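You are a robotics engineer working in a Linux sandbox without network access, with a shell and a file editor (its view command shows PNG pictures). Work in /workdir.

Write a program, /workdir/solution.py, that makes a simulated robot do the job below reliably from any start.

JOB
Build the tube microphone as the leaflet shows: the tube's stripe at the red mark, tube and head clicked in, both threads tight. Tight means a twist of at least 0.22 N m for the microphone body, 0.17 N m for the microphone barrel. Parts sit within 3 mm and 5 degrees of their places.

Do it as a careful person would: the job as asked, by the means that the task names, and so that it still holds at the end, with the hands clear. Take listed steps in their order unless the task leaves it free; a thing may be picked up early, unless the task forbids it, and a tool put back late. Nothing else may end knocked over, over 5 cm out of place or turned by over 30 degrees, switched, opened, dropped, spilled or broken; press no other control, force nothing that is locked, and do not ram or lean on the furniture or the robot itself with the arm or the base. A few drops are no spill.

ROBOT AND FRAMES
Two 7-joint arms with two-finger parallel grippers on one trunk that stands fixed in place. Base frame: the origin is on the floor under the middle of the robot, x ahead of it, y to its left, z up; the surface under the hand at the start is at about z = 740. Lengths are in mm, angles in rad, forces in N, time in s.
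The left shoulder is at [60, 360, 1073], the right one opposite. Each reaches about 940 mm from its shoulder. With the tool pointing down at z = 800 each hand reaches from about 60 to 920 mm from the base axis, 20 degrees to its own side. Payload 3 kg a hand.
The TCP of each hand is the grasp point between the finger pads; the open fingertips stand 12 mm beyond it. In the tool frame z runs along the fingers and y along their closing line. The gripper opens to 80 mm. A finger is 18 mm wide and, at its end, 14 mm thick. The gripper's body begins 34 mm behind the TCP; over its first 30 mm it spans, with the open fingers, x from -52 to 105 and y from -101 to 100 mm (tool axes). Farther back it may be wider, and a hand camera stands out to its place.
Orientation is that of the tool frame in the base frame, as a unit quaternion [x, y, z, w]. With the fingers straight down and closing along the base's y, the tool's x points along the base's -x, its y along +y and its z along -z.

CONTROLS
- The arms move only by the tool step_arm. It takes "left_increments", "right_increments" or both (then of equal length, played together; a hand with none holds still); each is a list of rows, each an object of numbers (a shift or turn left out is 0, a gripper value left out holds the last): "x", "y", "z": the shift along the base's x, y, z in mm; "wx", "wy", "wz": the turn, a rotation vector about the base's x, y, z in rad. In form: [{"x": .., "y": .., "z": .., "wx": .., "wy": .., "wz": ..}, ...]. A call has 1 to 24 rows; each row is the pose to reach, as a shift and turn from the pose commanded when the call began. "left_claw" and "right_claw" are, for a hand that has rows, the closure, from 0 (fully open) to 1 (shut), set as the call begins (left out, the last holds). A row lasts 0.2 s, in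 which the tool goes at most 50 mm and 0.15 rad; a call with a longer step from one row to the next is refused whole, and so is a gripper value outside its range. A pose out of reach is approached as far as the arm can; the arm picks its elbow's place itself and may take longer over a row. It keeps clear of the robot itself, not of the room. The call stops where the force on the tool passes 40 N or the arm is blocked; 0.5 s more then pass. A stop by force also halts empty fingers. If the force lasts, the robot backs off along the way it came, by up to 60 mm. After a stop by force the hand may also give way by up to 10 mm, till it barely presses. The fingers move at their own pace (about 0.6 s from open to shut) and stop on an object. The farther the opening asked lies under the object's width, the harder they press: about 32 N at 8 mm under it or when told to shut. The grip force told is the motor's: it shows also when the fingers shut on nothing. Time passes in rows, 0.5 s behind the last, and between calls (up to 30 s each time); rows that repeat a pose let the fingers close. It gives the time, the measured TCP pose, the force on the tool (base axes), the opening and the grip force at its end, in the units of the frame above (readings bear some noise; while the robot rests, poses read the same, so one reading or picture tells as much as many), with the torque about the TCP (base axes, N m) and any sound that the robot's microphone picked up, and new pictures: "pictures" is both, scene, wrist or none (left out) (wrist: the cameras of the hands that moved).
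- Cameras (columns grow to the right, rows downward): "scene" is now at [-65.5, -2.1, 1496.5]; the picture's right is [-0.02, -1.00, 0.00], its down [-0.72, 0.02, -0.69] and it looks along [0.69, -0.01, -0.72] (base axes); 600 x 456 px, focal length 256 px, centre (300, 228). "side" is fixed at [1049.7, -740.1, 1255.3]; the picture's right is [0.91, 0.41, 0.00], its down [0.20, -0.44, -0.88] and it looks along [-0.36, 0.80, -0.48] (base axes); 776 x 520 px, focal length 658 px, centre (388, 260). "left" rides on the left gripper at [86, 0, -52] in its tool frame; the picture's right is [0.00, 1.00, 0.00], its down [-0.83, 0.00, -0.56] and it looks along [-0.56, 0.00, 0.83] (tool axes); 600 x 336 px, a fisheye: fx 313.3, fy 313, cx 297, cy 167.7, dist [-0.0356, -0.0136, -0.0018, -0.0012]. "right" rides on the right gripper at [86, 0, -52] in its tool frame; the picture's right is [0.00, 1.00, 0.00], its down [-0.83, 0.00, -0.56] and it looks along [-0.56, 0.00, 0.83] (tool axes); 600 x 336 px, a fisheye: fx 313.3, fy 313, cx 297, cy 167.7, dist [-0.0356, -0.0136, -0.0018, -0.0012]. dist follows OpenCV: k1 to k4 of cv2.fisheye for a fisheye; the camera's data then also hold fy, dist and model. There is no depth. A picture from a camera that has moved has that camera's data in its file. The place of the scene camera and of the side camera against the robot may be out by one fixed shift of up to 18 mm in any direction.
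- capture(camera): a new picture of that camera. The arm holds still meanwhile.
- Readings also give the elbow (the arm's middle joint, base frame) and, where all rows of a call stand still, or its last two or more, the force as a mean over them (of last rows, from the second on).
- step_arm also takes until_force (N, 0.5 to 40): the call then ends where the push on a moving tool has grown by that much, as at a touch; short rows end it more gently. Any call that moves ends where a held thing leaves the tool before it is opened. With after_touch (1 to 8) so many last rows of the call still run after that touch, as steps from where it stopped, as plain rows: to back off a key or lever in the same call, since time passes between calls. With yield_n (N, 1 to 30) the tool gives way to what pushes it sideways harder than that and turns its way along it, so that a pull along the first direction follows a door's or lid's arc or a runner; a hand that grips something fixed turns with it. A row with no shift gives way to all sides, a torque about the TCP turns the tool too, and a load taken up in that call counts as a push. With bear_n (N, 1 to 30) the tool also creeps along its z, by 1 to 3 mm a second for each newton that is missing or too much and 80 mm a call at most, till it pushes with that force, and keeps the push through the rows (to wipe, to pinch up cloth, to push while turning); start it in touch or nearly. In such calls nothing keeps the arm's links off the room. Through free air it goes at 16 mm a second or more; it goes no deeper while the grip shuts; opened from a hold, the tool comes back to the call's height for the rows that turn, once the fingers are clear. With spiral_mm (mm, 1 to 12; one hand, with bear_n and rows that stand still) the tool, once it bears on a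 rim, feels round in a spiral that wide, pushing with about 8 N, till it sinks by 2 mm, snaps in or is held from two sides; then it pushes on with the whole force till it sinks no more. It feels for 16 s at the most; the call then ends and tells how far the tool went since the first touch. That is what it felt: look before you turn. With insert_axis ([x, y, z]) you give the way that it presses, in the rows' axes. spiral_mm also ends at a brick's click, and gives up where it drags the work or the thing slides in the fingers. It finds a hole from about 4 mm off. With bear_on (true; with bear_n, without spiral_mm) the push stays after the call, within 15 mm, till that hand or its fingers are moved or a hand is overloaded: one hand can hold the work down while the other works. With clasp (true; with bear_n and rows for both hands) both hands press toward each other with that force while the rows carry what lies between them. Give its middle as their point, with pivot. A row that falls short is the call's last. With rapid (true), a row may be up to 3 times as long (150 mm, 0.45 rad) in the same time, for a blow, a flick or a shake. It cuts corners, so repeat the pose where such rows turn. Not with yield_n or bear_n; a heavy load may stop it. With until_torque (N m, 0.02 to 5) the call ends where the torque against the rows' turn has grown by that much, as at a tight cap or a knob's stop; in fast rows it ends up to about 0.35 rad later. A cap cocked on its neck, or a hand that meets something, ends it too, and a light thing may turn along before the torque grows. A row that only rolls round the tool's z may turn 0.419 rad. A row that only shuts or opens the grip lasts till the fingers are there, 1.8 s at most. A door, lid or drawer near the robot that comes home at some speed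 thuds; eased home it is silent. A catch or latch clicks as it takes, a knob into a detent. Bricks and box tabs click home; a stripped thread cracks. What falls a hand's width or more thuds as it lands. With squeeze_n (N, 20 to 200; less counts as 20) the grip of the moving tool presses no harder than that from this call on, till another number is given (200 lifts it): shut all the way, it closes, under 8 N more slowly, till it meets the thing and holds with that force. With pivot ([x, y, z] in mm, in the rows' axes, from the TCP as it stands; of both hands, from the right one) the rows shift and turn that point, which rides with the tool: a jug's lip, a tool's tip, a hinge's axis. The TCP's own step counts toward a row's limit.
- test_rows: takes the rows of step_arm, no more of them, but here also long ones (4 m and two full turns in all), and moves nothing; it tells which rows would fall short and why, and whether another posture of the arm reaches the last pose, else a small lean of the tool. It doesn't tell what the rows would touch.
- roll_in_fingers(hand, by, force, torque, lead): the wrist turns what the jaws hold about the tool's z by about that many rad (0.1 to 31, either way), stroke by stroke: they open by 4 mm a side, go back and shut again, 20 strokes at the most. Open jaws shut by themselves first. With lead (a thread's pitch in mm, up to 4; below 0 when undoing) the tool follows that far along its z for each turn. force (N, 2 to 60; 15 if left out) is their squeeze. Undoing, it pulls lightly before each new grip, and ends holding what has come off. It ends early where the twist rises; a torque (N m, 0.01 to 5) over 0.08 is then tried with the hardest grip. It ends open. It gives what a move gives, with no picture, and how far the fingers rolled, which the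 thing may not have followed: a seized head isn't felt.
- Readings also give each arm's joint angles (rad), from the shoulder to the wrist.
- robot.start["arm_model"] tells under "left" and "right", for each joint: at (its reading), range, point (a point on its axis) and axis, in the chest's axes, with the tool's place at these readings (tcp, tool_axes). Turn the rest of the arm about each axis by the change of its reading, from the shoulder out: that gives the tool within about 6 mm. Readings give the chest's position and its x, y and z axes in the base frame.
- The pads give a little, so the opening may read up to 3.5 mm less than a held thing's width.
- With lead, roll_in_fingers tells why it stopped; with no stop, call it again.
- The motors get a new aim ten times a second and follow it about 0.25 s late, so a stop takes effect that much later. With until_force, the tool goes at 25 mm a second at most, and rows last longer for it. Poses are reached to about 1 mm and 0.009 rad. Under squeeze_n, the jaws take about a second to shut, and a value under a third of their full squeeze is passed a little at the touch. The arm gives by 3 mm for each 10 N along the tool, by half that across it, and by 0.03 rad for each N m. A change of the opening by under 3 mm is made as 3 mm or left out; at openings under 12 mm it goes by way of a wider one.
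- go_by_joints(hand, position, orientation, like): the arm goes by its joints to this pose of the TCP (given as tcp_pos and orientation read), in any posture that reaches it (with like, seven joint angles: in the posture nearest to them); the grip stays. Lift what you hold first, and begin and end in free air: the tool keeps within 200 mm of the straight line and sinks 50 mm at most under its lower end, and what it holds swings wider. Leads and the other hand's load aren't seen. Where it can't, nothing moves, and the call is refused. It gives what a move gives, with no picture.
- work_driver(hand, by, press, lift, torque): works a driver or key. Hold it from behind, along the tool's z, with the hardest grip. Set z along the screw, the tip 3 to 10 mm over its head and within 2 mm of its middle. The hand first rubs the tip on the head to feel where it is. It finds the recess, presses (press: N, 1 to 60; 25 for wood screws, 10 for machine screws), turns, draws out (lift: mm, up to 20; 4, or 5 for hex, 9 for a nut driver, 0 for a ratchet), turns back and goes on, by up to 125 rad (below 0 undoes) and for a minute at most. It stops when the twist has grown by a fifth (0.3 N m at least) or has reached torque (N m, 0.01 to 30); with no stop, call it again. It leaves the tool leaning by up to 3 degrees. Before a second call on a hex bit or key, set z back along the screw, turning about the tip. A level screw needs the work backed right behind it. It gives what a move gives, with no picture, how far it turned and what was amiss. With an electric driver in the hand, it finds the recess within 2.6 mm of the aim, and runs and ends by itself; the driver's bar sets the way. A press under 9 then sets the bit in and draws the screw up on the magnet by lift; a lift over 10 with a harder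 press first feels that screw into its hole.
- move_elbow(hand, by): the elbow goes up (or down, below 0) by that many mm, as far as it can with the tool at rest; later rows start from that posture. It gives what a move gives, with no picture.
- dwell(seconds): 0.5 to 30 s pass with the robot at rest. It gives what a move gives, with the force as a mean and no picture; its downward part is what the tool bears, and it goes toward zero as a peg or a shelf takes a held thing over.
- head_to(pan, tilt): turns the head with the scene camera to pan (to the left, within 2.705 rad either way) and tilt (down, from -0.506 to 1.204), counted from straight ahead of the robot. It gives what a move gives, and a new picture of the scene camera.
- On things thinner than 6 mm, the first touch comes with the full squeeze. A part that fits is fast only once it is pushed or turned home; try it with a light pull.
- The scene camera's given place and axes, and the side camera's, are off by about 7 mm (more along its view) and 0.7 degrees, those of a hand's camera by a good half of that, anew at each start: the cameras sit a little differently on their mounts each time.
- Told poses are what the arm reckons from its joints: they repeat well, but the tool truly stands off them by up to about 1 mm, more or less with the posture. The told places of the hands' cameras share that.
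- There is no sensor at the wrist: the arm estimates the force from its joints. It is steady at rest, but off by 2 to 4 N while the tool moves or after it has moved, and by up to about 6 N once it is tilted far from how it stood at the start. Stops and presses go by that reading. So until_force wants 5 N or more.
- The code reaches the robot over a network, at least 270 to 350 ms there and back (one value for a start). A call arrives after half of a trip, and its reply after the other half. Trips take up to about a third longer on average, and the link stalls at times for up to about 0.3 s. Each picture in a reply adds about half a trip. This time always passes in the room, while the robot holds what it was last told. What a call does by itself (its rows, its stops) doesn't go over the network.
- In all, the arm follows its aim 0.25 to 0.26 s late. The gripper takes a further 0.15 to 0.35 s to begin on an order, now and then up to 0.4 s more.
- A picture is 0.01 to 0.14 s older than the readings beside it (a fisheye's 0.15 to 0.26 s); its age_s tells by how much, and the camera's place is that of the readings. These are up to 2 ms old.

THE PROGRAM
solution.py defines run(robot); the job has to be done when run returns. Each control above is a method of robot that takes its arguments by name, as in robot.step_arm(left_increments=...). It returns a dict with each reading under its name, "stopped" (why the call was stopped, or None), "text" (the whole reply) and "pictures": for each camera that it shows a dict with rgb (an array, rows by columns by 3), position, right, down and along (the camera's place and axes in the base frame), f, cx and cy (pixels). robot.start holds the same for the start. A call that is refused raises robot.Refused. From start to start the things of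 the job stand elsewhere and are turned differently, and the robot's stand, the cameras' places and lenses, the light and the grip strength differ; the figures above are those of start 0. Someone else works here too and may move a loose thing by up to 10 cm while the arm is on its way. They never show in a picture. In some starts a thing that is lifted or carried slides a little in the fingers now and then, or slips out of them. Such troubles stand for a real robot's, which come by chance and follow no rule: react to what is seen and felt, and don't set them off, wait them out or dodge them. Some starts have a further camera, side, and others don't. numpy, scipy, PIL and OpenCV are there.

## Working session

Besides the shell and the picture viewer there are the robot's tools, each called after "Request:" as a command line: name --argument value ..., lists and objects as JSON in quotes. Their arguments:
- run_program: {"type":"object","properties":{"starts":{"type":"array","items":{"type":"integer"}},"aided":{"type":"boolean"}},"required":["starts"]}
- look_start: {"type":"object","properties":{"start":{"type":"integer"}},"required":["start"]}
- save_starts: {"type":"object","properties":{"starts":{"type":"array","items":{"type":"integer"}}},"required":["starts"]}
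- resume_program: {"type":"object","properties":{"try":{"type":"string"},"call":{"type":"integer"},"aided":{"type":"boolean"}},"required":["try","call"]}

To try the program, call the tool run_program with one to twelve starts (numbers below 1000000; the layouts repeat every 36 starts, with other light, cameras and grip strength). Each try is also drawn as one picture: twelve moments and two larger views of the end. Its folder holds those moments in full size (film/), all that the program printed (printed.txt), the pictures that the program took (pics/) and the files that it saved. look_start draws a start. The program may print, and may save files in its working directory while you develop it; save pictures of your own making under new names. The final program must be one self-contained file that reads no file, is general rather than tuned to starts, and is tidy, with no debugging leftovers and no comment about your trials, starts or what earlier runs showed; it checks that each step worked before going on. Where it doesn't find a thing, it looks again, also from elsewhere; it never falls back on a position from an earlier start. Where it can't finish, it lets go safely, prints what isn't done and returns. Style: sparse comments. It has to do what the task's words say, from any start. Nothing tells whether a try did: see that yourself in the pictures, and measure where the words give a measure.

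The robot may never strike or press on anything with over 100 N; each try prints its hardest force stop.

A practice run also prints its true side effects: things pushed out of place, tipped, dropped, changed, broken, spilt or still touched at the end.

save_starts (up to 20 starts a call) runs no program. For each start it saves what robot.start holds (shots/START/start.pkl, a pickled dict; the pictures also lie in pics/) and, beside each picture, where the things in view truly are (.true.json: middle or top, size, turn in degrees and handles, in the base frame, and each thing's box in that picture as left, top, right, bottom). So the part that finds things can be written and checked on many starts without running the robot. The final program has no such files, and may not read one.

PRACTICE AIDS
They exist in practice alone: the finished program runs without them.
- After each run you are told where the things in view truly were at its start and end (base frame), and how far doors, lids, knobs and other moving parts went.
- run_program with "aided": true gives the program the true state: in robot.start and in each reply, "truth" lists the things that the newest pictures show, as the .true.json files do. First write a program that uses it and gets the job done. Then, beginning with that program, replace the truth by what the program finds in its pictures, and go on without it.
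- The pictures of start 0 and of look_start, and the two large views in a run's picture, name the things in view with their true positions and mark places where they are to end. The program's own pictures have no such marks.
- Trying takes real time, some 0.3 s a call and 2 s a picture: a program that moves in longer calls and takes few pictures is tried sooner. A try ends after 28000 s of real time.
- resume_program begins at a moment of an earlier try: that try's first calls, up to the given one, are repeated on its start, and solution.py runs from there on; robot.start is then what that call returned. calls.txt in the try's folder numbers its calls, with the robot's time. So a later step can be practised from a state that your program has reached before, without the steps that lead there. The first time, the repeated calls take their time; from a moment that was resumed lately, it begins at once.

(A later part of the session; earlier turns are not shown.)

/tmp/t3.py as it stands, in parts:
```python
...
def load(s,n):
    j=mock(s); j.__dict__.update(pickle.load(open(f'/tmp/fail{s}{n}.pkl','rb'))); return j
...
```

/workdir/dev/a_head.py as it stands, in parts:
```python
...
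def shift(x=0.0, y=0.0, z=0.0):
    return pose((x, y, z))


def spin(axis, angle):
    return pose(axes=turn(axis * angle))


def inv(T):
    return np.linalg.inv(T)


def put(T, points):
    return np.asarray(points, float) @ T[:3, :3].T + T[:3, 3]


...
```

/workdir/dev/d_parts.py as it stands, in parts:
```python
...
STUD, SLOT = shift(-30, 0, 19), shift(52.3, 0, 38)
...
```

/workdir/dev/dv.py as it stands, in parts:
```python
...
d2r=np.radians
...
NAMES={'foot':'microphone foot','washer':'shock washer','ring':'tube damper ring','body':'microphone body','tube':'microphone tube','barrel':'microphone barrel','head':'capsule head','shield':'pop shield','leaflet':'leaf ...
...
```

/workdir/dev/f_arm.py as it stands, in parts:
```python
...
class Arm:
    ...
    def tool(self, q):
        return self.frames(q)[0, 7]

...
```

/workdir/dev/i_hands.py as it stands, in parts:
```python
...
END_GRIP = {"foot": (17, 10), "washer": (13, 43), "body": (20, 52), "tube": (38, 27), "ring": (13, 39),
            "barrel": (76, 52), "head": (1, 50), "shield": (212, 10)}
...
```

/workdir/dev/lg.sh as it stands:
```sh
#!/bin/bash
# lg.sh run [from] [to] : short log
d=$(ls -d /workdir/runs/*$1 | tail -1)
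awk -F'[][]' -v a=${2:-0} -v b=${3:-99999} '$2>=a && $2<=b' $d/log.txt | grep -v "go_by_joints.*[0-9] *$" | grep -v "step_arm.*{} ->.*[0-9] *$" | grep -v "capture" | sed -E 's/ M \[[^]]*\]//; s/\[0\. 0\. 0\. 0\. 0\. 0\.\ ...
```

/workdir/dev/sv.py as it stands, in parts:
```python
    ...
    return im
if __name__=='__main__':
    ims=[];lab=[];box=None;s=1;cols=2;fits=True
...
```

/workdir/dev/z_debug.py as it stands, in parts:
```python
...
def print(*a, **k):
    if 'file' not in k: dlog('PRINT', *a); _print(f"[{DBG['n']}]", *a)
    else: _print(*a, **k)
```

```bash
cd /workdir/dev; W=230 ./lg.sh start112 | grep -v "choose.*cost\|sight_work" | sed -n '9,140p'
```

```text
[24] best washer q 0.61 [565.35 -84.53 740. ] hd -0 tilt 0
[29] spot tube True [759.81 246.12 757.72] hd 75 tilt 96
[29] CHECKPOINT foot
[29] choose body None
[29] choose tube None
[29] choose head None
[29] choose body None
[29] choose tube None
[29] choose head None
[29] choose body None
[29] choose tube None
[29] choose head None
[29] choose shield None
[29] choose shield None
[29] choose shield None
[29] choose shield None
[29] choose body None
[29] choose tube None
[29] choose head None
[29] choose shield None
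[29] choose shield None
[29] foot_move [816.57 111.18 740. ] hd -9 tilt 0 -> [740. 20. 740.] hd 90 tilt 0 left 0.00
[30] t91 step_arm left {'left_claw': 0.68} -> [763.7 260.1 866.1] F [-0.2 0.5 0.1] w 26.1 0.1 
[32] spot foot True [816.35 110.38 740. ] hd -10 tilt 0
[35] best foot q 0.32 [816.48 109.77 740. ] hd -10 tilt 0
[35] spot foot True [816.92 109.72 740. ] hd -10 tilt 0
[39] t106 step_arm left [ 0. 0. -25. 0. 0. 0.] {'until_force': 12} -> [787.1 114.5 775.8] F [-0.3 -0.7 1.4] w 26.1 0.2 
[40] t108 step_arm left {'left_claw': 1.0} -> [786.1 114.9 774.9] F [-2.6 -0.1 1.8] w 9.6 31.3 
[51] t124 step_arm left [ 0. 0. -10. 0. 0. 0.] {'until_force': 15} -> [740. -10.8 786.8] F [ 0. 0.6 -17. ] w 9.2 31.1 stopped in row 3 (left hand): felt; 
[52] t127 step_arm left {'left_claw': 0.68} -> [739. -10.3 784.5] F [ 0.2 -0.5 0.1] w 25.4 0.0 
[54] fit foot sight 0.22 at [740.77 18.9 751.36] moved [ 0.34 -1.42 0. ] [ 0.01 0. -0.96]
[54] PRINT Trouble with the foot: the foot isn't where it was set down.
[77] best foot q 0.64 [744.2 18.73 740. ] hd 81 tilt 0
[101] best ring q 0.55 [519.25 222.01 740. ] hd 0 tilt 0
[101] best barrel q 0.64 [636.7 39.75 765.66] hd 103 tilt 90
[101] best body q 0.53 [ 783.5 -122.05 740. ] hd -3 tilt 0
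[101] best tube q 0.47 [763.47 260.98 758.13] hd -104 tilt 96
[101] best head q 0.58 [519.13 358.03 764.6 ] hd -13 tilt 90
[101] best washer q 0.75 [565.89 -84.27 740. ] hd 0 tilt 0
[106] best tube q 0.44 [762.17 246.3 758.01] hd 78 tilt 96
[106] spot tube True [762.17 246.3 758.01] hd 78 tilt 96
[106] foot_move [744.2 18.73 740. ] hd 81 tilt 0 -> [720. 0. 740.] hd 60 tilt 0 left 0.00
[108] spot foot True [745. 20.57 740. ] hd 81 tilt 0
[111] spot foot True [743.62 19.96 740. ] hd 81 tilt 0
[115] t285 step_arm left [ 0. 0. -25. 0. 0. 0.] {'until_force': 12} -> [738.5 -10.2 775.4] F [-1. -0.9 0.5] w 25.4 0.0 
[116] t286 step_arm left {'left_claw': 1.0} -> [738.4 -10.7 775.8] F [ 0.3 -2.2 1.5] w 9.6 31.0 
[126] t298 step_arm left [ 0. 0. -10. 0. 0. 0.] {'until_force': 15} -> [704.5 -25.7 786.3] F [ -0.3 1.1 -14.7] w 9.2 31.0 stopped in row 3 (left hand): felt; 
[127] t300 step_arm left {'left_claw': 0.68} -> [704.5 -25.8 786.8] F [-0.1 -1.2 0.7] w 25.4 0.1 
[129] fit foot sight 0.22 at [716.9 -5.23 751.09] moved [-3.38 -6.62 -0. ] [ 0.01 -0.02 1.15]
[129] PRINT Trouble with the foot: the foot isn't where it was set down.
[152] best foot q 0.64 [717.97 0.66 740. ] hd 69 tilt 0
[176] best ring q 0.53 [519.11 222.46 740. ] hd 0 tilt 0
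[176] best barrel q 0.63 [636.67 39.96 765.87] hd 103 tilt 90
[176] best body q 0.53 [ 783.34 -121.99 740. ] hd -2 tilt 0
[176] best tube q 0.49 [760.21 244.36 757.67] hd 77 tilt 96
[176] best head q 0.60 [519.23 358.09 764.98] hd -13 tilt 90
[176] best washer q 0.74 [565.75 -84.04 740. ] hd 0 tilt 0
[181] spot tube True [760.05 246.12 757.67] hd 75 tilt 96
[181] foot_move None
[181] DONE foot
[181] CHECKPOINT washer
[182] t446 step_arm left {'left_claw': 0.26} -> [763.6 259.6 866.3] F [ 0.3 -0.9 1.3] w 59.4 0.1 
[184] spot washer True [567.49 -83.68 740. ] hd 0 tilt 0
[187] spot washer True [567.21 -83.63 740. ] hd 0 tilt 0
[191] t459 step_arm left [ -0. 0. -25. 0. 0. 0.] {'until_force': 12} -> [566.5 -83.7 753.6] F [ 0.1 -1.5 1.5] w 59.4 0.0 
[192] t461 step_arm left {'left_claw': 0.61} -> [566.4 -83.8 752.9] F [ 0.2 -1.1 1.4] w 41.6 30.9 
[196] fit washer <genexpr> 0.72 at [707.84 -26.18 814.45] moved [ 0.09 -0. -0.53] [-0. -0. -0.]
[196] fit washer <genexpr> 0.70 at [707.36 -25.79 814.23] moved [-0.53 -0.02 -0.31] [-0. -0.77 0. ]
[198] fit washer <genexpr> 0.75 at [706.53 -26.86 796.99] moved [ 0.31 -0. -0.32] [-0. -0. -0.]
[198] fit washer <genexpr> 0.78 at [706.06 -26.47 796.7 ] moved [-0.31 -0.04 -0.03] [-0. -0.68 0. ]
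[200] fit washer <genexpr> 0.73 at [706.67 -25.98 789.8 ] moved [ 0.27 -0.02 -0.17] [-0. -0. -0.]
[200] fit washer <genexpr> 0.77 at [706.02 -25.5 789.41] moved [-0.54 -0.01 0.22] [-0. -0.6 -0. ]
[202] t475 step_arm left [ 0. 0. -32. 0. 0. 0.] {'until_force': 7} -> [706.6 -27.2 771.7] F [ 2.3 -1.9 3.9] w 41.2 30.8 
[202] height left washer 0.2
[202] height left washer 0.2
[203] t477 step_arm left [ 0. 0. -8. 0. 0. 0.] {'until_force': 10} -> [706.6 -27.2 771.6] F [ 4. -1.4 -1. ] w 41.2 31.2 stopped in row 5 (left hand): felt; 
[204] t479 step_arm left {'left_claw': 0.28} -> [705. -27.2 771.3] F [ 0.3 -1. -0.1] w 57.4 0.1 
[206] fit washer stands_at 0.42 at [707.07 -26.76 758.46] moved [ 0.14 -0.19 -0.95] [ 0.26 0.24 -0. ]
[206] stands_at washer -0.9 TRUE washer [706.0, -27.0, 766.0] yaw -111.0 tilt 0 z [759.0, 773.0]
[206] DONE washer
[206] CHECKPOINT body
[209] t488 step_arm right {'right_claw': 0.15} -> [ 400.5 -519.7 1130.3] F [-1.5 0.4 1. ] w 68.0 0.0 
[212] spot body True [ 782.79 -121.73 740. ] hd -4 tilt 0
[215] best body q 0.45 [ 782.22 -121.77 740. ] hd -3 tilt 0
[215] spot body True [ 782.22 -121.77 740. ] hd -3 tilt 0
[219] t504 step_arm right [ 0. 0. -25. 0. 0. 0.] {'until_force': 12} -> [ 782.6 -121.7 759.8] F [-1.8 -0.2 2.3] w 68.0 0.1 
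[220] t505 step_arm right {'right_claw': 0.5} -> [ 782.6 -121.7 759.9] F [-1.6 -0.4 2.4] w 51.8 31.5 
[222] t509 go_by_joints right {} -> [ 780.8 -121.2 835.2] F [-0.4 -0.1 1.4] w 39.9 0.0 stopped (right hand): the held thing left the tool; 
[222] PRINT Trouble with the body: stopped (right hand): the held thing left the tool; the commanded pose is now the measured one.
[223] PRINT Trouble with the body: the body has slipped out of the fingers.
[226] fit body stands_at 0.32 at [707.42 -27.04 755.97] moved [ -0.22 -0.12 -16.93] [ 0.21 -0.18 -0. ]
[226] stands_at body inf TRUE body [789.0, -23.0, 765.0] yaw 161.0 tilt 175 z [739.0, 791.0]
[249] best ring q 0.58 [518.92 222.43 740. ] hd 0 tilt 0
[249] best barrel q 0.62 [636.69 39.97 765.76] hd 103 tilt 90
[249] best body q 0.23 [534.81 357.57 765.48] hd -164 tilt 90
[249] best tube q 0.49 [760.12 244.91 757.87] hd 82 tilt 96
[249] best head q 0.48 [518.93 357.37 765.12] hd -12 tilt 91
[254] spot tube True [760.17 246.1 757.81] hd 75 tilt 96
[254] choose body None
[254] choose body None
[254] PRINT Trouble with the body: no hand can take the body.
[257] fit body stands_at 0.36 at [707.37 -25.83 768.87] moved [ 0. 0.1 -4.16] [ 0.04 0.07 -0. ]
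[257] stands_at body -4.2 TRUE body [789.0, -23.0, 765.0] yaw 161.0 tilt 175 z [739.0, 791.0]
[258] t609 step_arm left {'left_claw': 0.15} -> [707.3 -27.1 863. ] F [-1.3 -1.3 -1.1] w 68.3 0.0 
[260] fit body sight 0.36 at [702.22 -23.14 768.87] moved [-5.15 2.69 0. ] [ 0.01 -0. 0.04]
[263] fit body sight 0.34 at [701.34 -22.58 768.87] moved [-0.88 0.56 -0. ] [-0.01 -0. 0.03]
[267] t619 step_arm left [ -0.03 0.02 -25. 0. 0. 0. ] {'until_force': 12} -> [700.9 -23.1 788.7] F [-2. -0.4 0.6] w 68.3 0.0 
[268] t620 step_arm left {'left_claw': 0.5} -> [700.8 -23. 788.6] F [-2. -0.4 0.7] w 40.3 0.1 
[269] t622 step_arm left {'left_claw': 0.15} -> [700.8 -23.1 788.6] F [-2. -0.4 0.7] w 68.3 0.1 
[270] PRINT Trouble with the body: the fingers didn't get hold of the body.
[273] fit body stands_at 0.35 at [706.9 -26.42 769.1 ] moved [ 0.08 0.13 -3.91] [-0.09 0.25 -0. ]
[273] stands_at body inf TRUE body [789.0, -23.0, 765.0] yaw 161.0 tilt 175 z [739.0, 791.0]
[295] best ring q 0.60 [519.19 221.93 740. ] hd 0 tilt 0
[295] best barrel q 0.63 [636.58 39.87 765.7 ] hd 103 tilt 90
[295] best body q 0.29 [478.17 343.44 766.21] hd 12 tilt 90
[295] best tube q 0.49 [759.51 244.76 757.91] hd 75 tilt 96
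[295] best head q 0.29 [518.69 357.04 765.53] hd -11 tilt 92
[300] spot tube True [760.05 245.92 757.87] hd 76 tilt 96
[300] choose body None
[300] choose body None
[300] PRINT Trouble with the body: no hand can take the body.
[303] fit body stands_at 0.34 at [706.83 -26.56 782.29] moved [-0.1 -0.13 9.18] [ 0.08 -0.14 0. ]
[303] stands_at body inf TRUE body [789.0, -23.0, 765.0] yaw 161.0 tilt 175 z [739.0, 791.0]
[325] best ring q 0.58 [518.99 221.96 740. ] hd 0 tilt 0
[325] best barrel q 0.61 [636.95 39.92 765.44] hd 103 tilt 90
[325] best body q 0.27 [479.82 340.32 765.95] hd 16 tilt 90
[325] best tube q 0.51 [759.84 245.15 757.78] hd 75 tilt 96
[325] best head q 0.37 [518.47 357.46 765.11] hd -14 tilt 66
[330] spot tube True [760. 245.89 757.71] hd 75 tilt 96
[330] choose body None
[330] choose body None
[330] PRINT Trouble with the body: no hand can take the body.
```

```bash
cd /workdir/dev; grep "^\[\(4[0-9]\|5[0-3]\|11[6-9]\|12[0-8]\)\] t" ../runs/020_start112/log.txt | sed -E 's/ +/ /g' | cut -c1-220; echo; grep "^\[\(3[7-9]\|4[0-3]\)\] t" ../runs/020_start111/log.txt | sed -E 's/ +/ /g' | cut -c1-260; echo;  grep "^\[\(4[0-9]\|5[0-2]\)\] t" ../runs/020_start109/log.txt | sed -E 's/ +/ /g' | cut -c1-220; python3 - <<'E'
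import pickle
V=pickle.load(open('/workdir/runs/020_start108/views.pkl','rb'))
last=None
for d in V:
    t=d['truth'].get('microphone tube')
    if t and d['n']>255:
        k=(t['centre'],t['foot_top_z'],t['tilt'],t['yaw'])
        if k!=last: print(d['n'],k); last=k
E
```

```text
[40] t108 step_arm left [0. 0. 0. 0. 0. 0.] {'left_claw': 1.0} -> [786.1 114.9 774.9] F [-2.6 -0.1 1.8] M [-0.06 0.15 0.04] w 9.6 31.3 
[41] t109 step_arm left [0. 0. 8. 0. 0. 0.] {} -> [785.7 115.2 774.9] F [ 3.7 -2.8 -11.5] M [-0.16 0.23 0.01] w 9.6 31.2 
[42] t110 step_arm left [ 1.4 -0.58 9.15 -0. 0. 0. ] {} -> [786.7 115. 790.8] F [ 5.5 -2.5 -22. ] M [0.28 0.48 0.22] w 10.9 31.2 
[43] t111 step_arm left [ 0.4 -0.38 -6.75 -0. -0.01 -0. ] {} -> [787.8 114.3 783.5] F [ -0.5 -0.7 -20.1] M [0.16 0.5 0.13] w 10.2 31.2 
[44] t114 step_arm left [-13.1 -23.66 -0. -0. 0. 0.29] {} -> [775.9 90.1 786.2] F [ -0.9 -0.3 -20.6] M [-0.1 0.51 0.08] w 10.2 31.3 
[45] t115 step_arm left [-10.59 -23.38 -0. -0. 0. 0.29] {} -> [765.4 67.1 785.5] F [ -0.9 1. -20.7] M [-0.39 0.42 0.11] w 10.6 31.5 
[46] t117 step_arm left [ -8.26 -22.38 -0. -0. 0. 0.29] {} -> [757.2 44.7 786. ] F [ 0. -1.1 -21.5] M [-0.3 0.61 0.09] w 10.6 30.8 
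[47] t119 step_arm left [ -6.32 -20.76 -0. -0. 0. 0.29] {} -> [750.8 23.3 786.2] F [ 1.4 -0.4 -20. ] M [-0.51 0.35 0.1 ] w 10.6 31.0 
[48] t120 step_arm left [-1.96 1.15 -2.15 -0. 0.01 0. ] {} -> [748.7 24. 784.1] F [ 1.3 -0.1 -19.5] M [-0.51 0.37 0.13] w 10.6 31.1 
[49] t122 step_arm left [ -4.93 -18.64 -0. -0. 0. 0.29] {} -> [744.4 5.4 783.8] F [ -1.4 0.2 -20.1] M [-0.61 0.03 0.12] w 10.2 30.8 
[50] t123 step_arm left [ -4.2 -16.22 -0. -0. 0. 0.29] {} -> [740.3 -10.4 786.4] F [ 0.6 2.3 -17.5] M [-0.29 0.09 0.09] w 9.2 31.0 
[51] t124 step_arm left [ 0. 0. -10. 0. 0. 0.] {'until_force': 15} -> [740. -10.8 786.8] F [ 0. 0.6 -17. ] M [-0.31 0.08 0.17] w 9.2 31.1 stopped in row 3 (left hand): the force on the tool changed by as much as was aske
[52] t127 step_arm left [0. 0. 0. 0. 0. 0.] {'left_claw': 0.68} -> [739. -10.3 784.5] F [ 0.2 -0.5 0.1] M [-0.01 0.05 0.13] w 25.4 0.0 
[53] t129 step_arm left [-0.32 -1.6 79.98 0. 0. 0. ] {} -> [739.7 -11.7 864.1] F [-1. -0.3 0.5] M [ 0.02 -0.13 0.07] w 25.4 0.0 
[116] t286 step_arm left [0. 0. 0. 0. 0. 0.] {'left_claw': 1.0} -> [738.4 -10.7 775.8] F [ 0.3 -2.2 1.5] M [0.16 0.21 0.07] w 9.6 31.0 
[117] t288 step_arm left [0. 0. 8. 0. 0. 0.] {} -> [736.5 -9.9 775.9] F [ 1.3 -3.3 -11.8] M [ 0.07 -0.24 0.06] w 9.6 31.3 
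[118] t289 step_arm left [ 1.92 -0.24 7.9 -0. -0.01 -0. ] {} -> [739.9 -10. 782.2] F [ -1.1 -1.7 -20.1] M [-0.53 0.03 0.12] w 9.9 31.4 
[119] t290 step_arm left [-5.74 -2.99 -0. -0. 0. -0.06] {} -> [735.4 -13.8 791.7] F [ 1. -2.6 -17.6] M [-0.52 0.19 0.06] w 10.9 30.5 
[120] t291 step_arm left [-2.72 0.68 -7.9 0.01 0. 0. ] {} -> [731.9 -13. 782.1] F [ 0.3 -0.4 -19.4] M [-0.6 0.18 0.06] w 9.9 31.0 
[121] t292 step_arm left [-5.71 -2.88 -0. -0. 0. -0.06] {} -> [727.4 -15.8 784.3] F [ 1. 1.2 -15.7] M [-0.47 0.13 0.04] w 9.6 31.3 
[122] t293 step_arm left [-5.68 -2.77 -0. -0. 0. -0.06] {} -> [721. -17.4 784.7] F [ 2.3 1.3 -14.3] M [-0.15 0.13 0. ] w 9.6 30.9 
[123] t294 step_arm left [-5.65 -2.66 -0. -0. 0. -0.06] {} -> [715.7 -20. 785.1] F [ 2.2 1.2 -15. ] M [-0.15 0.12 0.17] w 9.6 30.6 
[124] t295 step_arm left [-5.6 -2.56 -0. -0. 0. -0.06] {} -> [710.4 -22.2 785.4] F [ 2.7 1.8 -14.3] M [-0.36 -0.03 0.11] w 9.6 30.8 
[125] t296 step_arm left [-5.55 -2.46 -0. -0. 0. -0.06] {} -> [704.7 -25.2 785.8] F [ 2.9 2.4 -13.9] M [-0.26 0.19 0.05] w 9.2 31.1 
[126] t298 step_arm left [ 0. 0. -10. 0. 0. 0.] {'until_force': 15} -> [704.5 -25.7 786.3] F [ -0.3 1.1 -14.7] M [-0.11 0.04 0.04] w 9.2 31.0 stopped in row 3 (left hand): the force on the tool changed by as much as was 
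[127] t300 step_arm left [0. 0. 0. 0. 0. 0.] {'left_claw': 0.68} -> [704.5 -25.8 786.8] F [-0.1 -1.2 0.7] M [ 0.14 -0.08 0.14] w 25.4 0.1 
[128] t302 step_arm left [-0.42 -1.55 79.98 0. 0. 0. ] {} -> [703.6 -27.8 865.7] F [-0.1 -0.6 0.2] M [0. 0.04 0.09] w 25.4 0.0 

[37] t113 step_arm right [0. 0. 0. 0. 0. 0.] {'right_claw': 1.0} -> [ 881.4 -261.3 776.5] F [-2.2 2.6 1. ] M [ 0.02 -0.22 0.18] w 9.6 35.9 
[38] t114 step_arm right [ 0. 0. 35. 0. -0. 0.] {} -> [ 879.6 -262.4 808.9] F [ -2.3 -1.3 -19.1] M [ 0.11 -0.35 0.12] w 9.4 36.4 
[39] t116 step_arm right [ 1.92 1.3 3.71 -0. -0. -0. ] {} -> [ 883. -260.3 814.7] F [ -1.3 -1.5 -19.8] M [ 0.27 -0.33 0.23] w 9.6 35.5 
[40] t118 step_arm right [-42.58 8.65 -0. 0. 0. -0.52] {} -> [ 842.1 -252.4 817.6] F [ 3.5 -0.9 -14. ] M [0.26 0.06 0.24] w 9.4 35.8 
[41] t119 step_arm right [-3.16 -0.05 -4.99 -0.01 0.01 0. ] {} -> [ 839.2 -252. 813.9] F [ 5. -0.6 -13.5] M [ 0.33 -0.12 0.01] w 9.4 35.3 
[42] t121 step_arm right [-49.5 12.69 -0. 0. 0. -0.52] {} -> [ 789.4 -239. 811.3] F [ 3.2 -0.6 -15.6] M [ 0.09 -0.27 0.18] w 9.2 36.2 
[43] t123 step_arm right [-53.48 19.64 -0. 0. 0. -0.52] {} -> [ 748.1 -223.7 811.2] F [ 0.4 0.7 -0.1] M [ 0.07 0.02 -0.08] w 0.0 26.5 stopped in row 5 (right hand): the held thing left the tool; 

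[40] t108 step_arm left [0. 0. 0. 0. 0. 0.] {'left_claw': 1.0} -> [780.4 18.6 775.7] F [2.5 1.5 0. ] M [-0.14 -0.03 0.08] w 9.5 34.9 
[41] t110 step_arm left [ 0. 0. 8. 0. -0. -0.] {} -> [779.6 19.1 775.8] F [ 6.5 0.2 -12.4] M [-0.05 -0.04 0.24] w 9.5 35.2 
[42] t111 step_arm left [ 0.75 -0.73 8.86 0. -0. -0. ] {} -> [781.5 18.1 792.5] F [ 0.7 -0.9 -19.6] M [ 0.09 -0.52 0.1 ] w 9.9 35.1 
[43] t112 step_arm left [-1.15 0.27 -7.84 -0.01 0.01 0.01] {} -> [780.2 18.1 783. ] F [ 0.9 0.2 -20.6] M [ 0.12 -0.58 0.19] w 9.9 35.4 
[44] t114 step_arm left [-10.63 -5.69 -0. 0. -0. -0.15] {} -> [769.8 13.1 784.7] F [ 1.2 0. -21. ] M [ 0.43 -0.67 -0.05] w 9.9 35.2 
[45] t115 step_arm left [-11.31 -5.86 -0. 0. -0. -0.15] {} -> [758. 6.4 785.5] F [ 1.3 0.6 -21.7] M [ 0.19 -0.49 0.01] w 9.9 34.7 
[46] t116 step_arm left [-12. -5.91 -0. 0. -0. -0.15] {} -> [746.7 1.4 785.4] F [ 1.5 0.2 -20.5] M [-0.03 -0.67 0.11] w 9.9 35.6 
[47] t118 step_arm left [-12.69 -5.87 -0. 0. -0. -0.15] {} -> [733.2 -5.1 785.2] F [ 0.9 0.2 -20.2] M [-0.11 -0.64 0.02] w 9.9 35.5 
[48] t120 step_arm left [-13.36 -5.72 -0. 0. -0. -0.15] {} -> [720.5 -11.4 784.9] F [ 0.9 0.4 -20.3] M [-0.25 -0.53 0.09] w 9.9 34.9 
[49] t121 step_arm left [-14. -5.47 -0. 0. -0. -0.15] {} -> [705.3 -16.6 785.2] F [ 0.6 0.8 -20.8] M [-0.31 -0.64 0.07] w 9.9 35.3 
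[50] t122 step_arm left [ 0. 0. -10. 0. 0. 0.] {'until_force': 15} -> [706. -16.9 776.5] F [ 1.2 0.8 -18.5] M [-0.4 -0.64 0.18] w 9.9 35.6 
[51] t125 step_arm left [0. 0. 0. 0. 0. 0.] {'left_claw': 0.68} -> [705.5 -16. 773.9] F [-0.4 0.2 0.1] M [-0.05 -0.13 0.17] w 25.8 0.1 
[52] t127 step_arm left [ 9.9 17.14 77.51 0. 0. 0. ] {} -> [715.5 0.5 851.6] F [ 0.9 -0.1 -0.5] M [ 0.14 -0.04 0.03] w 25.8 0.2 
257 ([705.0, -7.0, 862.0], [826.0, 899.0], 2, -50.0)
263 ([705.0, -7.0, 843.0], [807.0, 879.0], 0, -50.0)
289 ([705.0, -7.0, 844.0], [808.0, 880.0], 0, -50.0)
299 ([705.0, -8.0, 844.0], [808.0, 880.0], 0, -50.0)
316 ([705.0, -7.0, 844.0], [808.0, 880.0], 0, -50.0)
382 ([705.0, -7.0, 844.0], [808.0, 880.0], 0, -61.0)
```

```bash
mkdir -p /tmp/w; cd /workdir/dev; cat > ev.py <<'E'
"""errors of held-part and work fits in set_on views, in tool axes"""
import sys; sys.argv=sys.argv[:1]+sys.argv[1:]
exec(open('/workdir/dev/sv.py').read().split("if __name__")[0])
MID={'washer':7,'body':24,'tube':22,'ring':6,'barrel':52,'head':-11.4,'shield':110}
def runs(pats):
    for p in pats:
        for r in sorted(glob.glob(f'/workdir/runs/{p}')):
            if os.path.exists(r+'/views.pkl'): yield os.path.basename(r)
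def true_foot(t):
    f=t[NAMES['foot']]; return shift(*f['centre'][:2],740)@spin(Z,d2r(f['yaw']))
if __name__=='__main__':
  for r in runs(sys.argv[1:]):
    V=load(r); last={}
    for n,v in V.items():
        g=[f for f in v.fits if f[4]=='sight_work']
        if g and v.hand in v.held: last[v.held[v.hand][0]]=v
    for name,v in last.items():
        W=[f for f in v.fits if f[4]=='sight_work'][0][1]; H=[f for f in v.fits if f[4]=='<genexpr>']
        T=H[1][1] if H[1][2]>H[0][2]+.12 else H[0][1]
        R=v.tool[:3,:3]; t=v.truth
        eh=(put(T,MID[name]*Z)-t[NAMES[name]]['centre'])@R
        B=SLOT if name=='shield' else STUD
        ew=((W@B)[:3,3]-(true_foot(t)@B)[:3,3])@R
        print(r,f'{name:7}',v.hand[0],v.n,'held',eh,'work',ew,'rel',(eh-ew)[:2],'grip',(inv(v.tool)@T@shift(z=END_GRIP[name][0]))[:3,3],'tilt',t[NAMES[name]]['tilt'])
E
python3 - <<'E'
import pickle
V=pickle.load(open('/workdir/runs/020_start110/views.pkl','rb'))
print(V[20]['truth']['microphone foot'])
E
python3 ev.py '020_start11[0-3]' 020_start108 | sort -k2,2 -s
```

```text
{'name': 'microphone foot', 'centre': [572.0, -107.0, 762.0], 'size': [170.0, 110.0, 45.0], 'yaw': 92.0, 'tilt': 0, 'foot_top_z': [740.0, 785.0]}
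020_start110 barrel  l 298 held [ 1.22  0.15 -0.93] work [ 1.45 -0.13 -0.45] rel [-0.24  0.29] grip [ 0.64 -0.08 -0.71] tilt 0
020_start111 barrel  r 318 held [ 0.1   0.79 -1.01] work [-0.12  1.24  0.65] rel [ 0.22 -0.46] grip [ 0.3  -0.02  0.76] tilt 0
020_start113 barrel  l 249 held [ 0.28 -0.31 -1.29] work [ 0.38  0.87 -0.29] rel [-0.1  -1.19] grip [-0.02  0.11 -0.42] tilt 1
020_start108 barrel  l 364 held [ 0.31 -1.09 -0.07] work [ 1.33 -1.82  0.2 ] rel [-1.03  0.73] grip [-0.41 -0.06  0.38] tilt 1
020_start110 body    r 133 held [ 0.89 -0.09 -1.87] work [-1.47 -0.2  -0.5 ] rel [2.36 0.11] grip [ 1.44 -0.07 -1.69] tilt 0
020_start111 body    r 159 held [ 1.16  0.78 -1.39] work [-0.75  1.06 -0.73] rel [ 1.91 -0.29] grip [ 0.41 -0.05 -1.53] tilt 0
020_start113 body    r 72 held [ 1.92  0.2  -2.02] work [-1.3  -0.87 -0.44] rel [3.22 1.07] grip [ 1.66  0.09 -1.45] tilt 1
020_start108 body    r 174 held [ 1.32 -0.08 -0.64] work [-0.02 -0.97 -0.87] rel [1.34 0.89] grip [ 1.93 -0.09 -1.  ] tilt 0
020_start110 head    l 406 held [-0.3   0.92 -0.43] work [0.59 0.59 0.05] rel [-0.89  0.32] grip [-0.89  0.01 -0.11] tilt 0
020_start111 head    r 385 held [-0.32  0.74 -0.14] work [0.72 0.24 0.48] rel [-1.04  0.5 ] grip [-0.53 -0.11 -0.4 ] tilt 0
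020_start113 head    r 380 held [-0.37 -0.23 -0.52] work [-0.27 -1.03 -0.13] rel [-0.1  0.8] grip [-0.17 -0.03  0.04] tilt 1
020_start108 head    l 690 held [ 0.92 -0.46  0.23] work [ 2.37 -0.54  0.32] rel [-1.44  0.08] grip [ 0.15 -0.02 -0.08] tilt 0
020_start110 ring    l 245 held [-1.62  1.08  1.03] work [ 0.52  0.62 -0.82] rel [-2.14  0.46] grip [-0.96  0.06  2.63] tilt 1
020_start111 ring    l 268 held [ 0.04 -0.81  1.41] work [ 1.95 -0.56  0.45] rel [-1.9  -0.25] grip [-2.39 -0.1   0.95] tilt 1
020_start113 ring    r 198 held [ 0.58  0.06 -1.68] work [-0.89 -0.21 -0.92] rel [1.47 0.27] grip [ 3.2   0.13 -1.75] tilt 2
020_start108 ring    r 293 held [ 0.59 -0.33 -0.83] work [-0.96 -0.54  0.08] rel [1.56 0.21] grip [ 0.95 -0.13 -1.77] tilt 0
020_start110 shield  l 431 held [-0.41  0.47  3.82] work [ 0.78 -0.01  0.18] rel [-1.19  0.48] grip [-2.11 -0.14  4.04] tilt 1
020_start111 shield  l 426 held [ 2.47 -1.95  2.78] work [ 0.68 -2.56  0.63] rel [1.79 0.61] grip [ 0.37 -0.17  2.69] tilt 0
020_start113 shield  r 405 held [-0.7  -0.61  2.14] work [-0.94  0.    0.2 ] rel [ 0.24 -0.61] grip [-2.17 -0.07  2.  ] tilt 1
020_start108 shield  l 716 held [ 3.2  -0.66  3.24] work [ 2.03 -1.25  0.41] rel [1.17 0.59] grip [ 2.07 -0.13  3.51] tilt 0
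020_start110 tube    r 217 held [-1.35 -0.23 -0.66] work [ 0.12 -0.24 -0.82] rel [-1.48  0.01] grip [-1.46 -0.14 -1.42] tilt 4
020_start111 tube    l 243 held [ 1.49  1.11 -1.55] work [1.64 0.93 0.05] rel [-0.15  0.18] grip [ 1.63 -0.2  -1.37] tilt 2
020_start113 tube    l 158 held [-0.87  0.57  0.67] work [ 1.53 -0.22 -0.06] rel [-2.39  0.78] grip [-0.79 -0.22  0.3 ] tilt 1
020_start108 tube    r 257 held [-1.2   0.42  0.6 ] work [-0.99 -0.36 -0.05] rel [-0.22  0.79] grip [ 0.21 -0.15  1.03] tilt 2
020_start110 washer  r 52 held [-0.    0.21 -0.24] work [-0.71 -0.46 -0.55] rel [0.71 0.67] grip [-0.05 -0.03 -0.13] tilt 0
020_start111 washer  r 134 held [-1.11  0.99  0.43] work [-1.63  1.28 -0.74] rel [ 0.52 -0.29] grip [-0.71 -0.05 -0.53] tilt 0
020_start112 washer  l 200 held [ 1.38 -1.02 -0.81] work [-1.36 -0.02 -0.57] rel [ 2.74 -1.  ] grip [ 0.67 -0.02 -1.03] tilt 1
020_start113 washer  r 47 held [-0.59  0.94 -0.2 ] work [ 0.6   0.55 -0.99] rel [-1.19  0.39] grip [-0.62  0.    0.32] tilt 0
020_start108 washer  r 146 held [ 0.68  0.25 -0.56] work [-1.49  0.03 -0.96] rel [2.17 0.23] grip [-0.   -0.03 -1.09] tilt 1
```

```bash
cd /workdir/dev; W=200 ./lg.sh start113 266 345 | grep -v "sight_work" | cut -c1-170; W=200 ./lg.sh start113 0 26 | grep head; W=200 ./lg.sh start111 386 394;  python3 sv.py r111 c3 s0.9 391 393 r110 58 r112 226 257 r113 274
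```

```text
[266] fit barrel stands_at 0.76 at [ 487.77 -153.1 799.44] moved [0.39 0.07 0.61] [-0.11 -0.03 0. ]
[266] stands_at barrel 0.6 TRUE barrel [487.0, -152.0, 851.0] yaw -92.0 tilt 0 z [799.0, 903.0]
[266] DONE barrel
[266] CHECKPOINT head
[266] choose head None
[266] choose head right w50 cost 0.28
[269] t662 step_arm right {'right_claw': 0.18} -> [ 399.6 -519.9 1130.1] F [ 0.4 -1.5 -0.3] w 65.8 0.1 
[272] best head q 0.42 [ 693.41 -453.46 764.99] hd -62 tilt 54
[272] spot head True [ 693.41 -453.46 764.99] hd -62 tilt 54
[272] choose head None
[272] choose head right w50 cost 0.65
[276] best head q 0.28 [ 687.99 -459.08 765.9 ] hd -146 tilt 47
[276] spot head True [ 692.5 -453.34 764.88] hd -62 tilt 57
[279] best head q 0.41 [ 691.45 -451.74 764.22] hd -146 tilt 43
[279] spot head True [ 691.45 -451.74 764.22] hd -146 tilt 43
[279] choose head None
[279] choose head None
[279] choose head None
[279] PRINT Trouble with the head: no hand can take the head.
[284] fit head stands_at 0.07 at [ 488.33 -154.11 949.4 ] moved [-0.07 0.08 9.55] [ 0.09 0.11 -0. ]
[284] stands_at head inf TRUE head [695.0, -442.0, 765.0] yaw 75.0 tilt 90 z [740.0, 790.0]
[307] best head q 0.55 [ 693.46 -453.82 765.59] hd -104 tilt 89
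[307] choose head None
[307] choose head right w50 cost 0.28
[312] best head q 0.31 [ 692.52 -446.73 764.68] hd -152 tilt 54
[312] spot head True [ 692.62 -454.15 765.2 ] hd -106 tilt 90
[315] best head q 0.17 [ 690.27 -453.74 766.15] hd -155 tilt 63
[315] spot head True [ 692.38 -453.87 765.4 ] hd -105 tilt 89
[319] t774 step_arm right [ 1.67 5.73 -24.28 0. 0. 0. ] {'until_force': 12} -> [ 692.7 -452.4 765. ] F [ 1. -1.7 -0.2] w 65.8 0.1 
[320] t776 step_arm right {'right_claw': 0.53} -> [ 692.8 -452.5 765. ] F [ 1.3 -1.8 -0.3] w 49.1 41.0 
[322] fit head <genexpr> 0.66 at [ 692.97 -453.36 789.73] moved [-0.41 0.05 0.07] [0. 0. 0.]
[322] fit head <genexpr> 0.67 at [ 693.01 -453.17 789.65] moved [-0.58 0.06 0.19] [0. 0.05 0. ]
[322] choose head left w23 cost 0.00
[328] t790 step_arm right [ 0. 0. -15. 0. 0. 0.] {'until_force': 6} -> [619.4 60.1 765. ] F [ 0.1 -1.2 -0.7] w 49.1 41.2 stopped in row 5 (right hand): felt; 
[329] t792 step_arm right {'right_claw': 0.19} -> [619.4 60.1 765. ] F [ 0.2 -1. -0.6] w 64.9 0.0 
[330] put_down right 
[330] choose head left w23 cost 0.00
[333] t801 step_arm left {'left_claw': 0.51} -> [ 400.1 520.1 1130. ] F [ 0.1 1.6 -1.2] w 38.9 0.0 
[336] best head q 0.56 [628.78 70.68 765.22] hd -136 tilt 66
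[336] spot head True [628.78 70.68 765.22] hd -136 tilt 66
[336] choose head left w23 cost 0.50
[338] spot head True [628.18 70.5 764.88] hd -136 tilt 66
[341] spot head True [628.18 70.41 765.3 ] hd -136 tilt 66
[345] t822 step_arm left [ -7.41 -7.24 -22.75 0. 0. 0. ] {'until_force': 12} -> [651.1 92.4 756.9] F [ 1.4 0.7 -0.1] w 38.9 0.0 
[24] best head q 0.49 [ 692.81 -454.25 764.93] hd -105 tilt 90
[26] choose head None
[26] choose head None
[387] t953 step_arm right [ 0. 0. -17. 0. 0. 0.] {'until_force': 7} -> [ 649.5 -123.6 947.3] F [ 0.1 0.8 -2.6] w 49.0 36.1 stopped in row 6 (right hand): felt; 
[387] height right head 7.2
[387] height right head 7.2
[387] height right head 7.2
[388] t958 step_arm right [ 0. 0. -18.04 0. 0. 0. ] {'until_force': 26} -> [ 650.5 -123. 939.9] F [-1.3 -0.7 17.7] w 49.0 36.1 heard: snap
[389] t961 step_arm right {'right_claw': 0.19} -> [ 650.4 -123. 939.9] F [ 1.2 -0.4 0.2] w 65.0 0.0 
[391] fit group sight_work 0.83 at [ 618.96 -122.34 739.51] moved [-0.32 0.19 -0.01] [ 0. 0. -0.04]
[391] fit head stands_at 0.35 at [ 649.42 -123.45 940.5 ] moved [0.35 0.27 0.41] [-0.16 0.13 -0. ]
[391] stands_at head inf TRUE head [651.0, -124.0, 928.0] yaw 37.0 tilt 1 z [892.0, 964.0]
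[391] PRINT Trouble with the head: the head doesn't sit in its place.
[393] fit group sight_work 0.82 at [ 619.37 -122.66 739.48] moved [ 0.4 -0.32 -0.03] [ 0. -0. 0.03]
[393] fit head stands_at 0.66 at [ 650.18 -123.78 939.96] moved [ 0.7 0.25 -0.11] [-0.11 0.15 -0. ]
[393] stands_at head -0.1 TRUE head [651.0, -124.0, 928.0] yaw 37.0 tilt 1 z [892.0, 964.0]
[393] choose head right w50 cost 0.00Traceback (most recent call last):
  File "/workdir/dev/sv.py", line 29, in <module>
    else: ims.append(show(V[int(a)],box,s,fits)); lab.append(a)
                          ~^^^^^^^^
KeyError: 274
```

View /tmp/a.png

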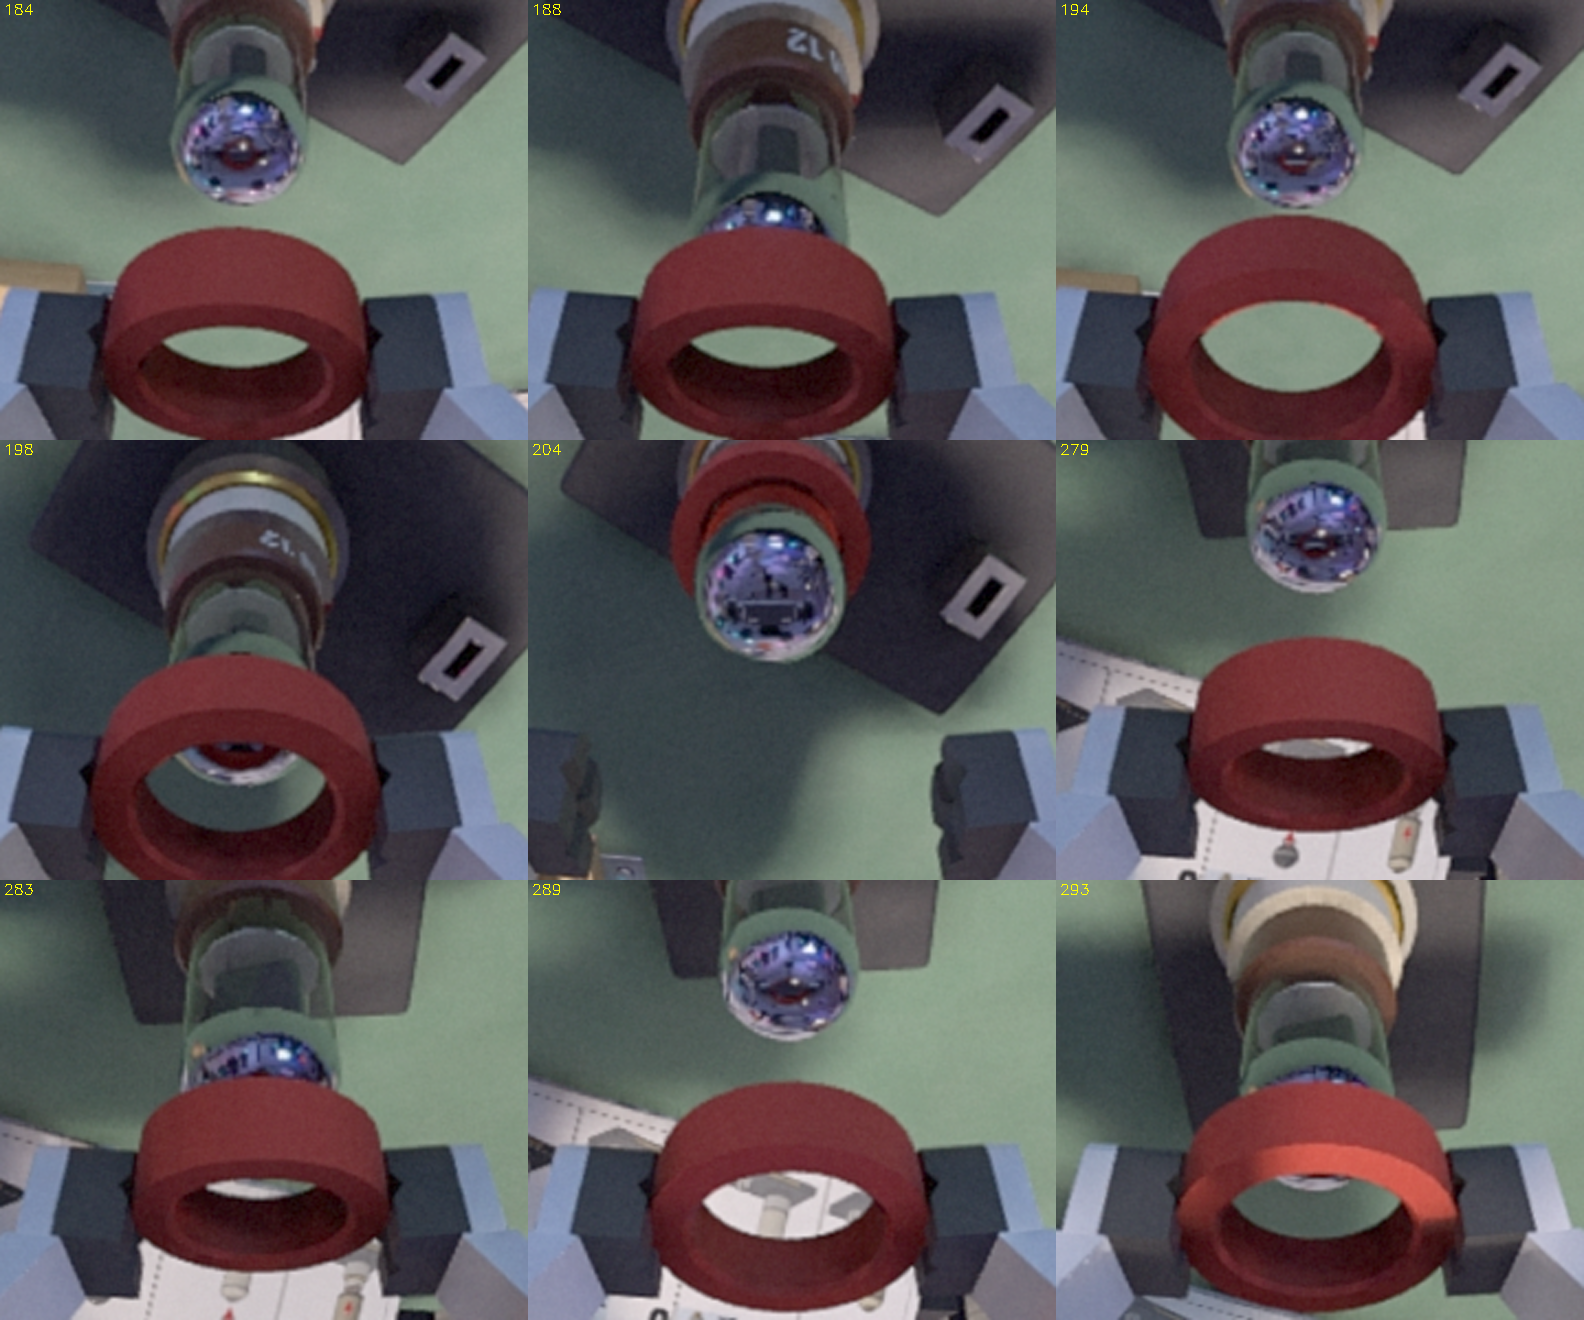

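```bash
cd /workdir/dev; python3 sv.py r111 c3 s0.9 391 393 r110 58 r112 226 257 r113 272 276 279 312
```

```text
(no output)
```

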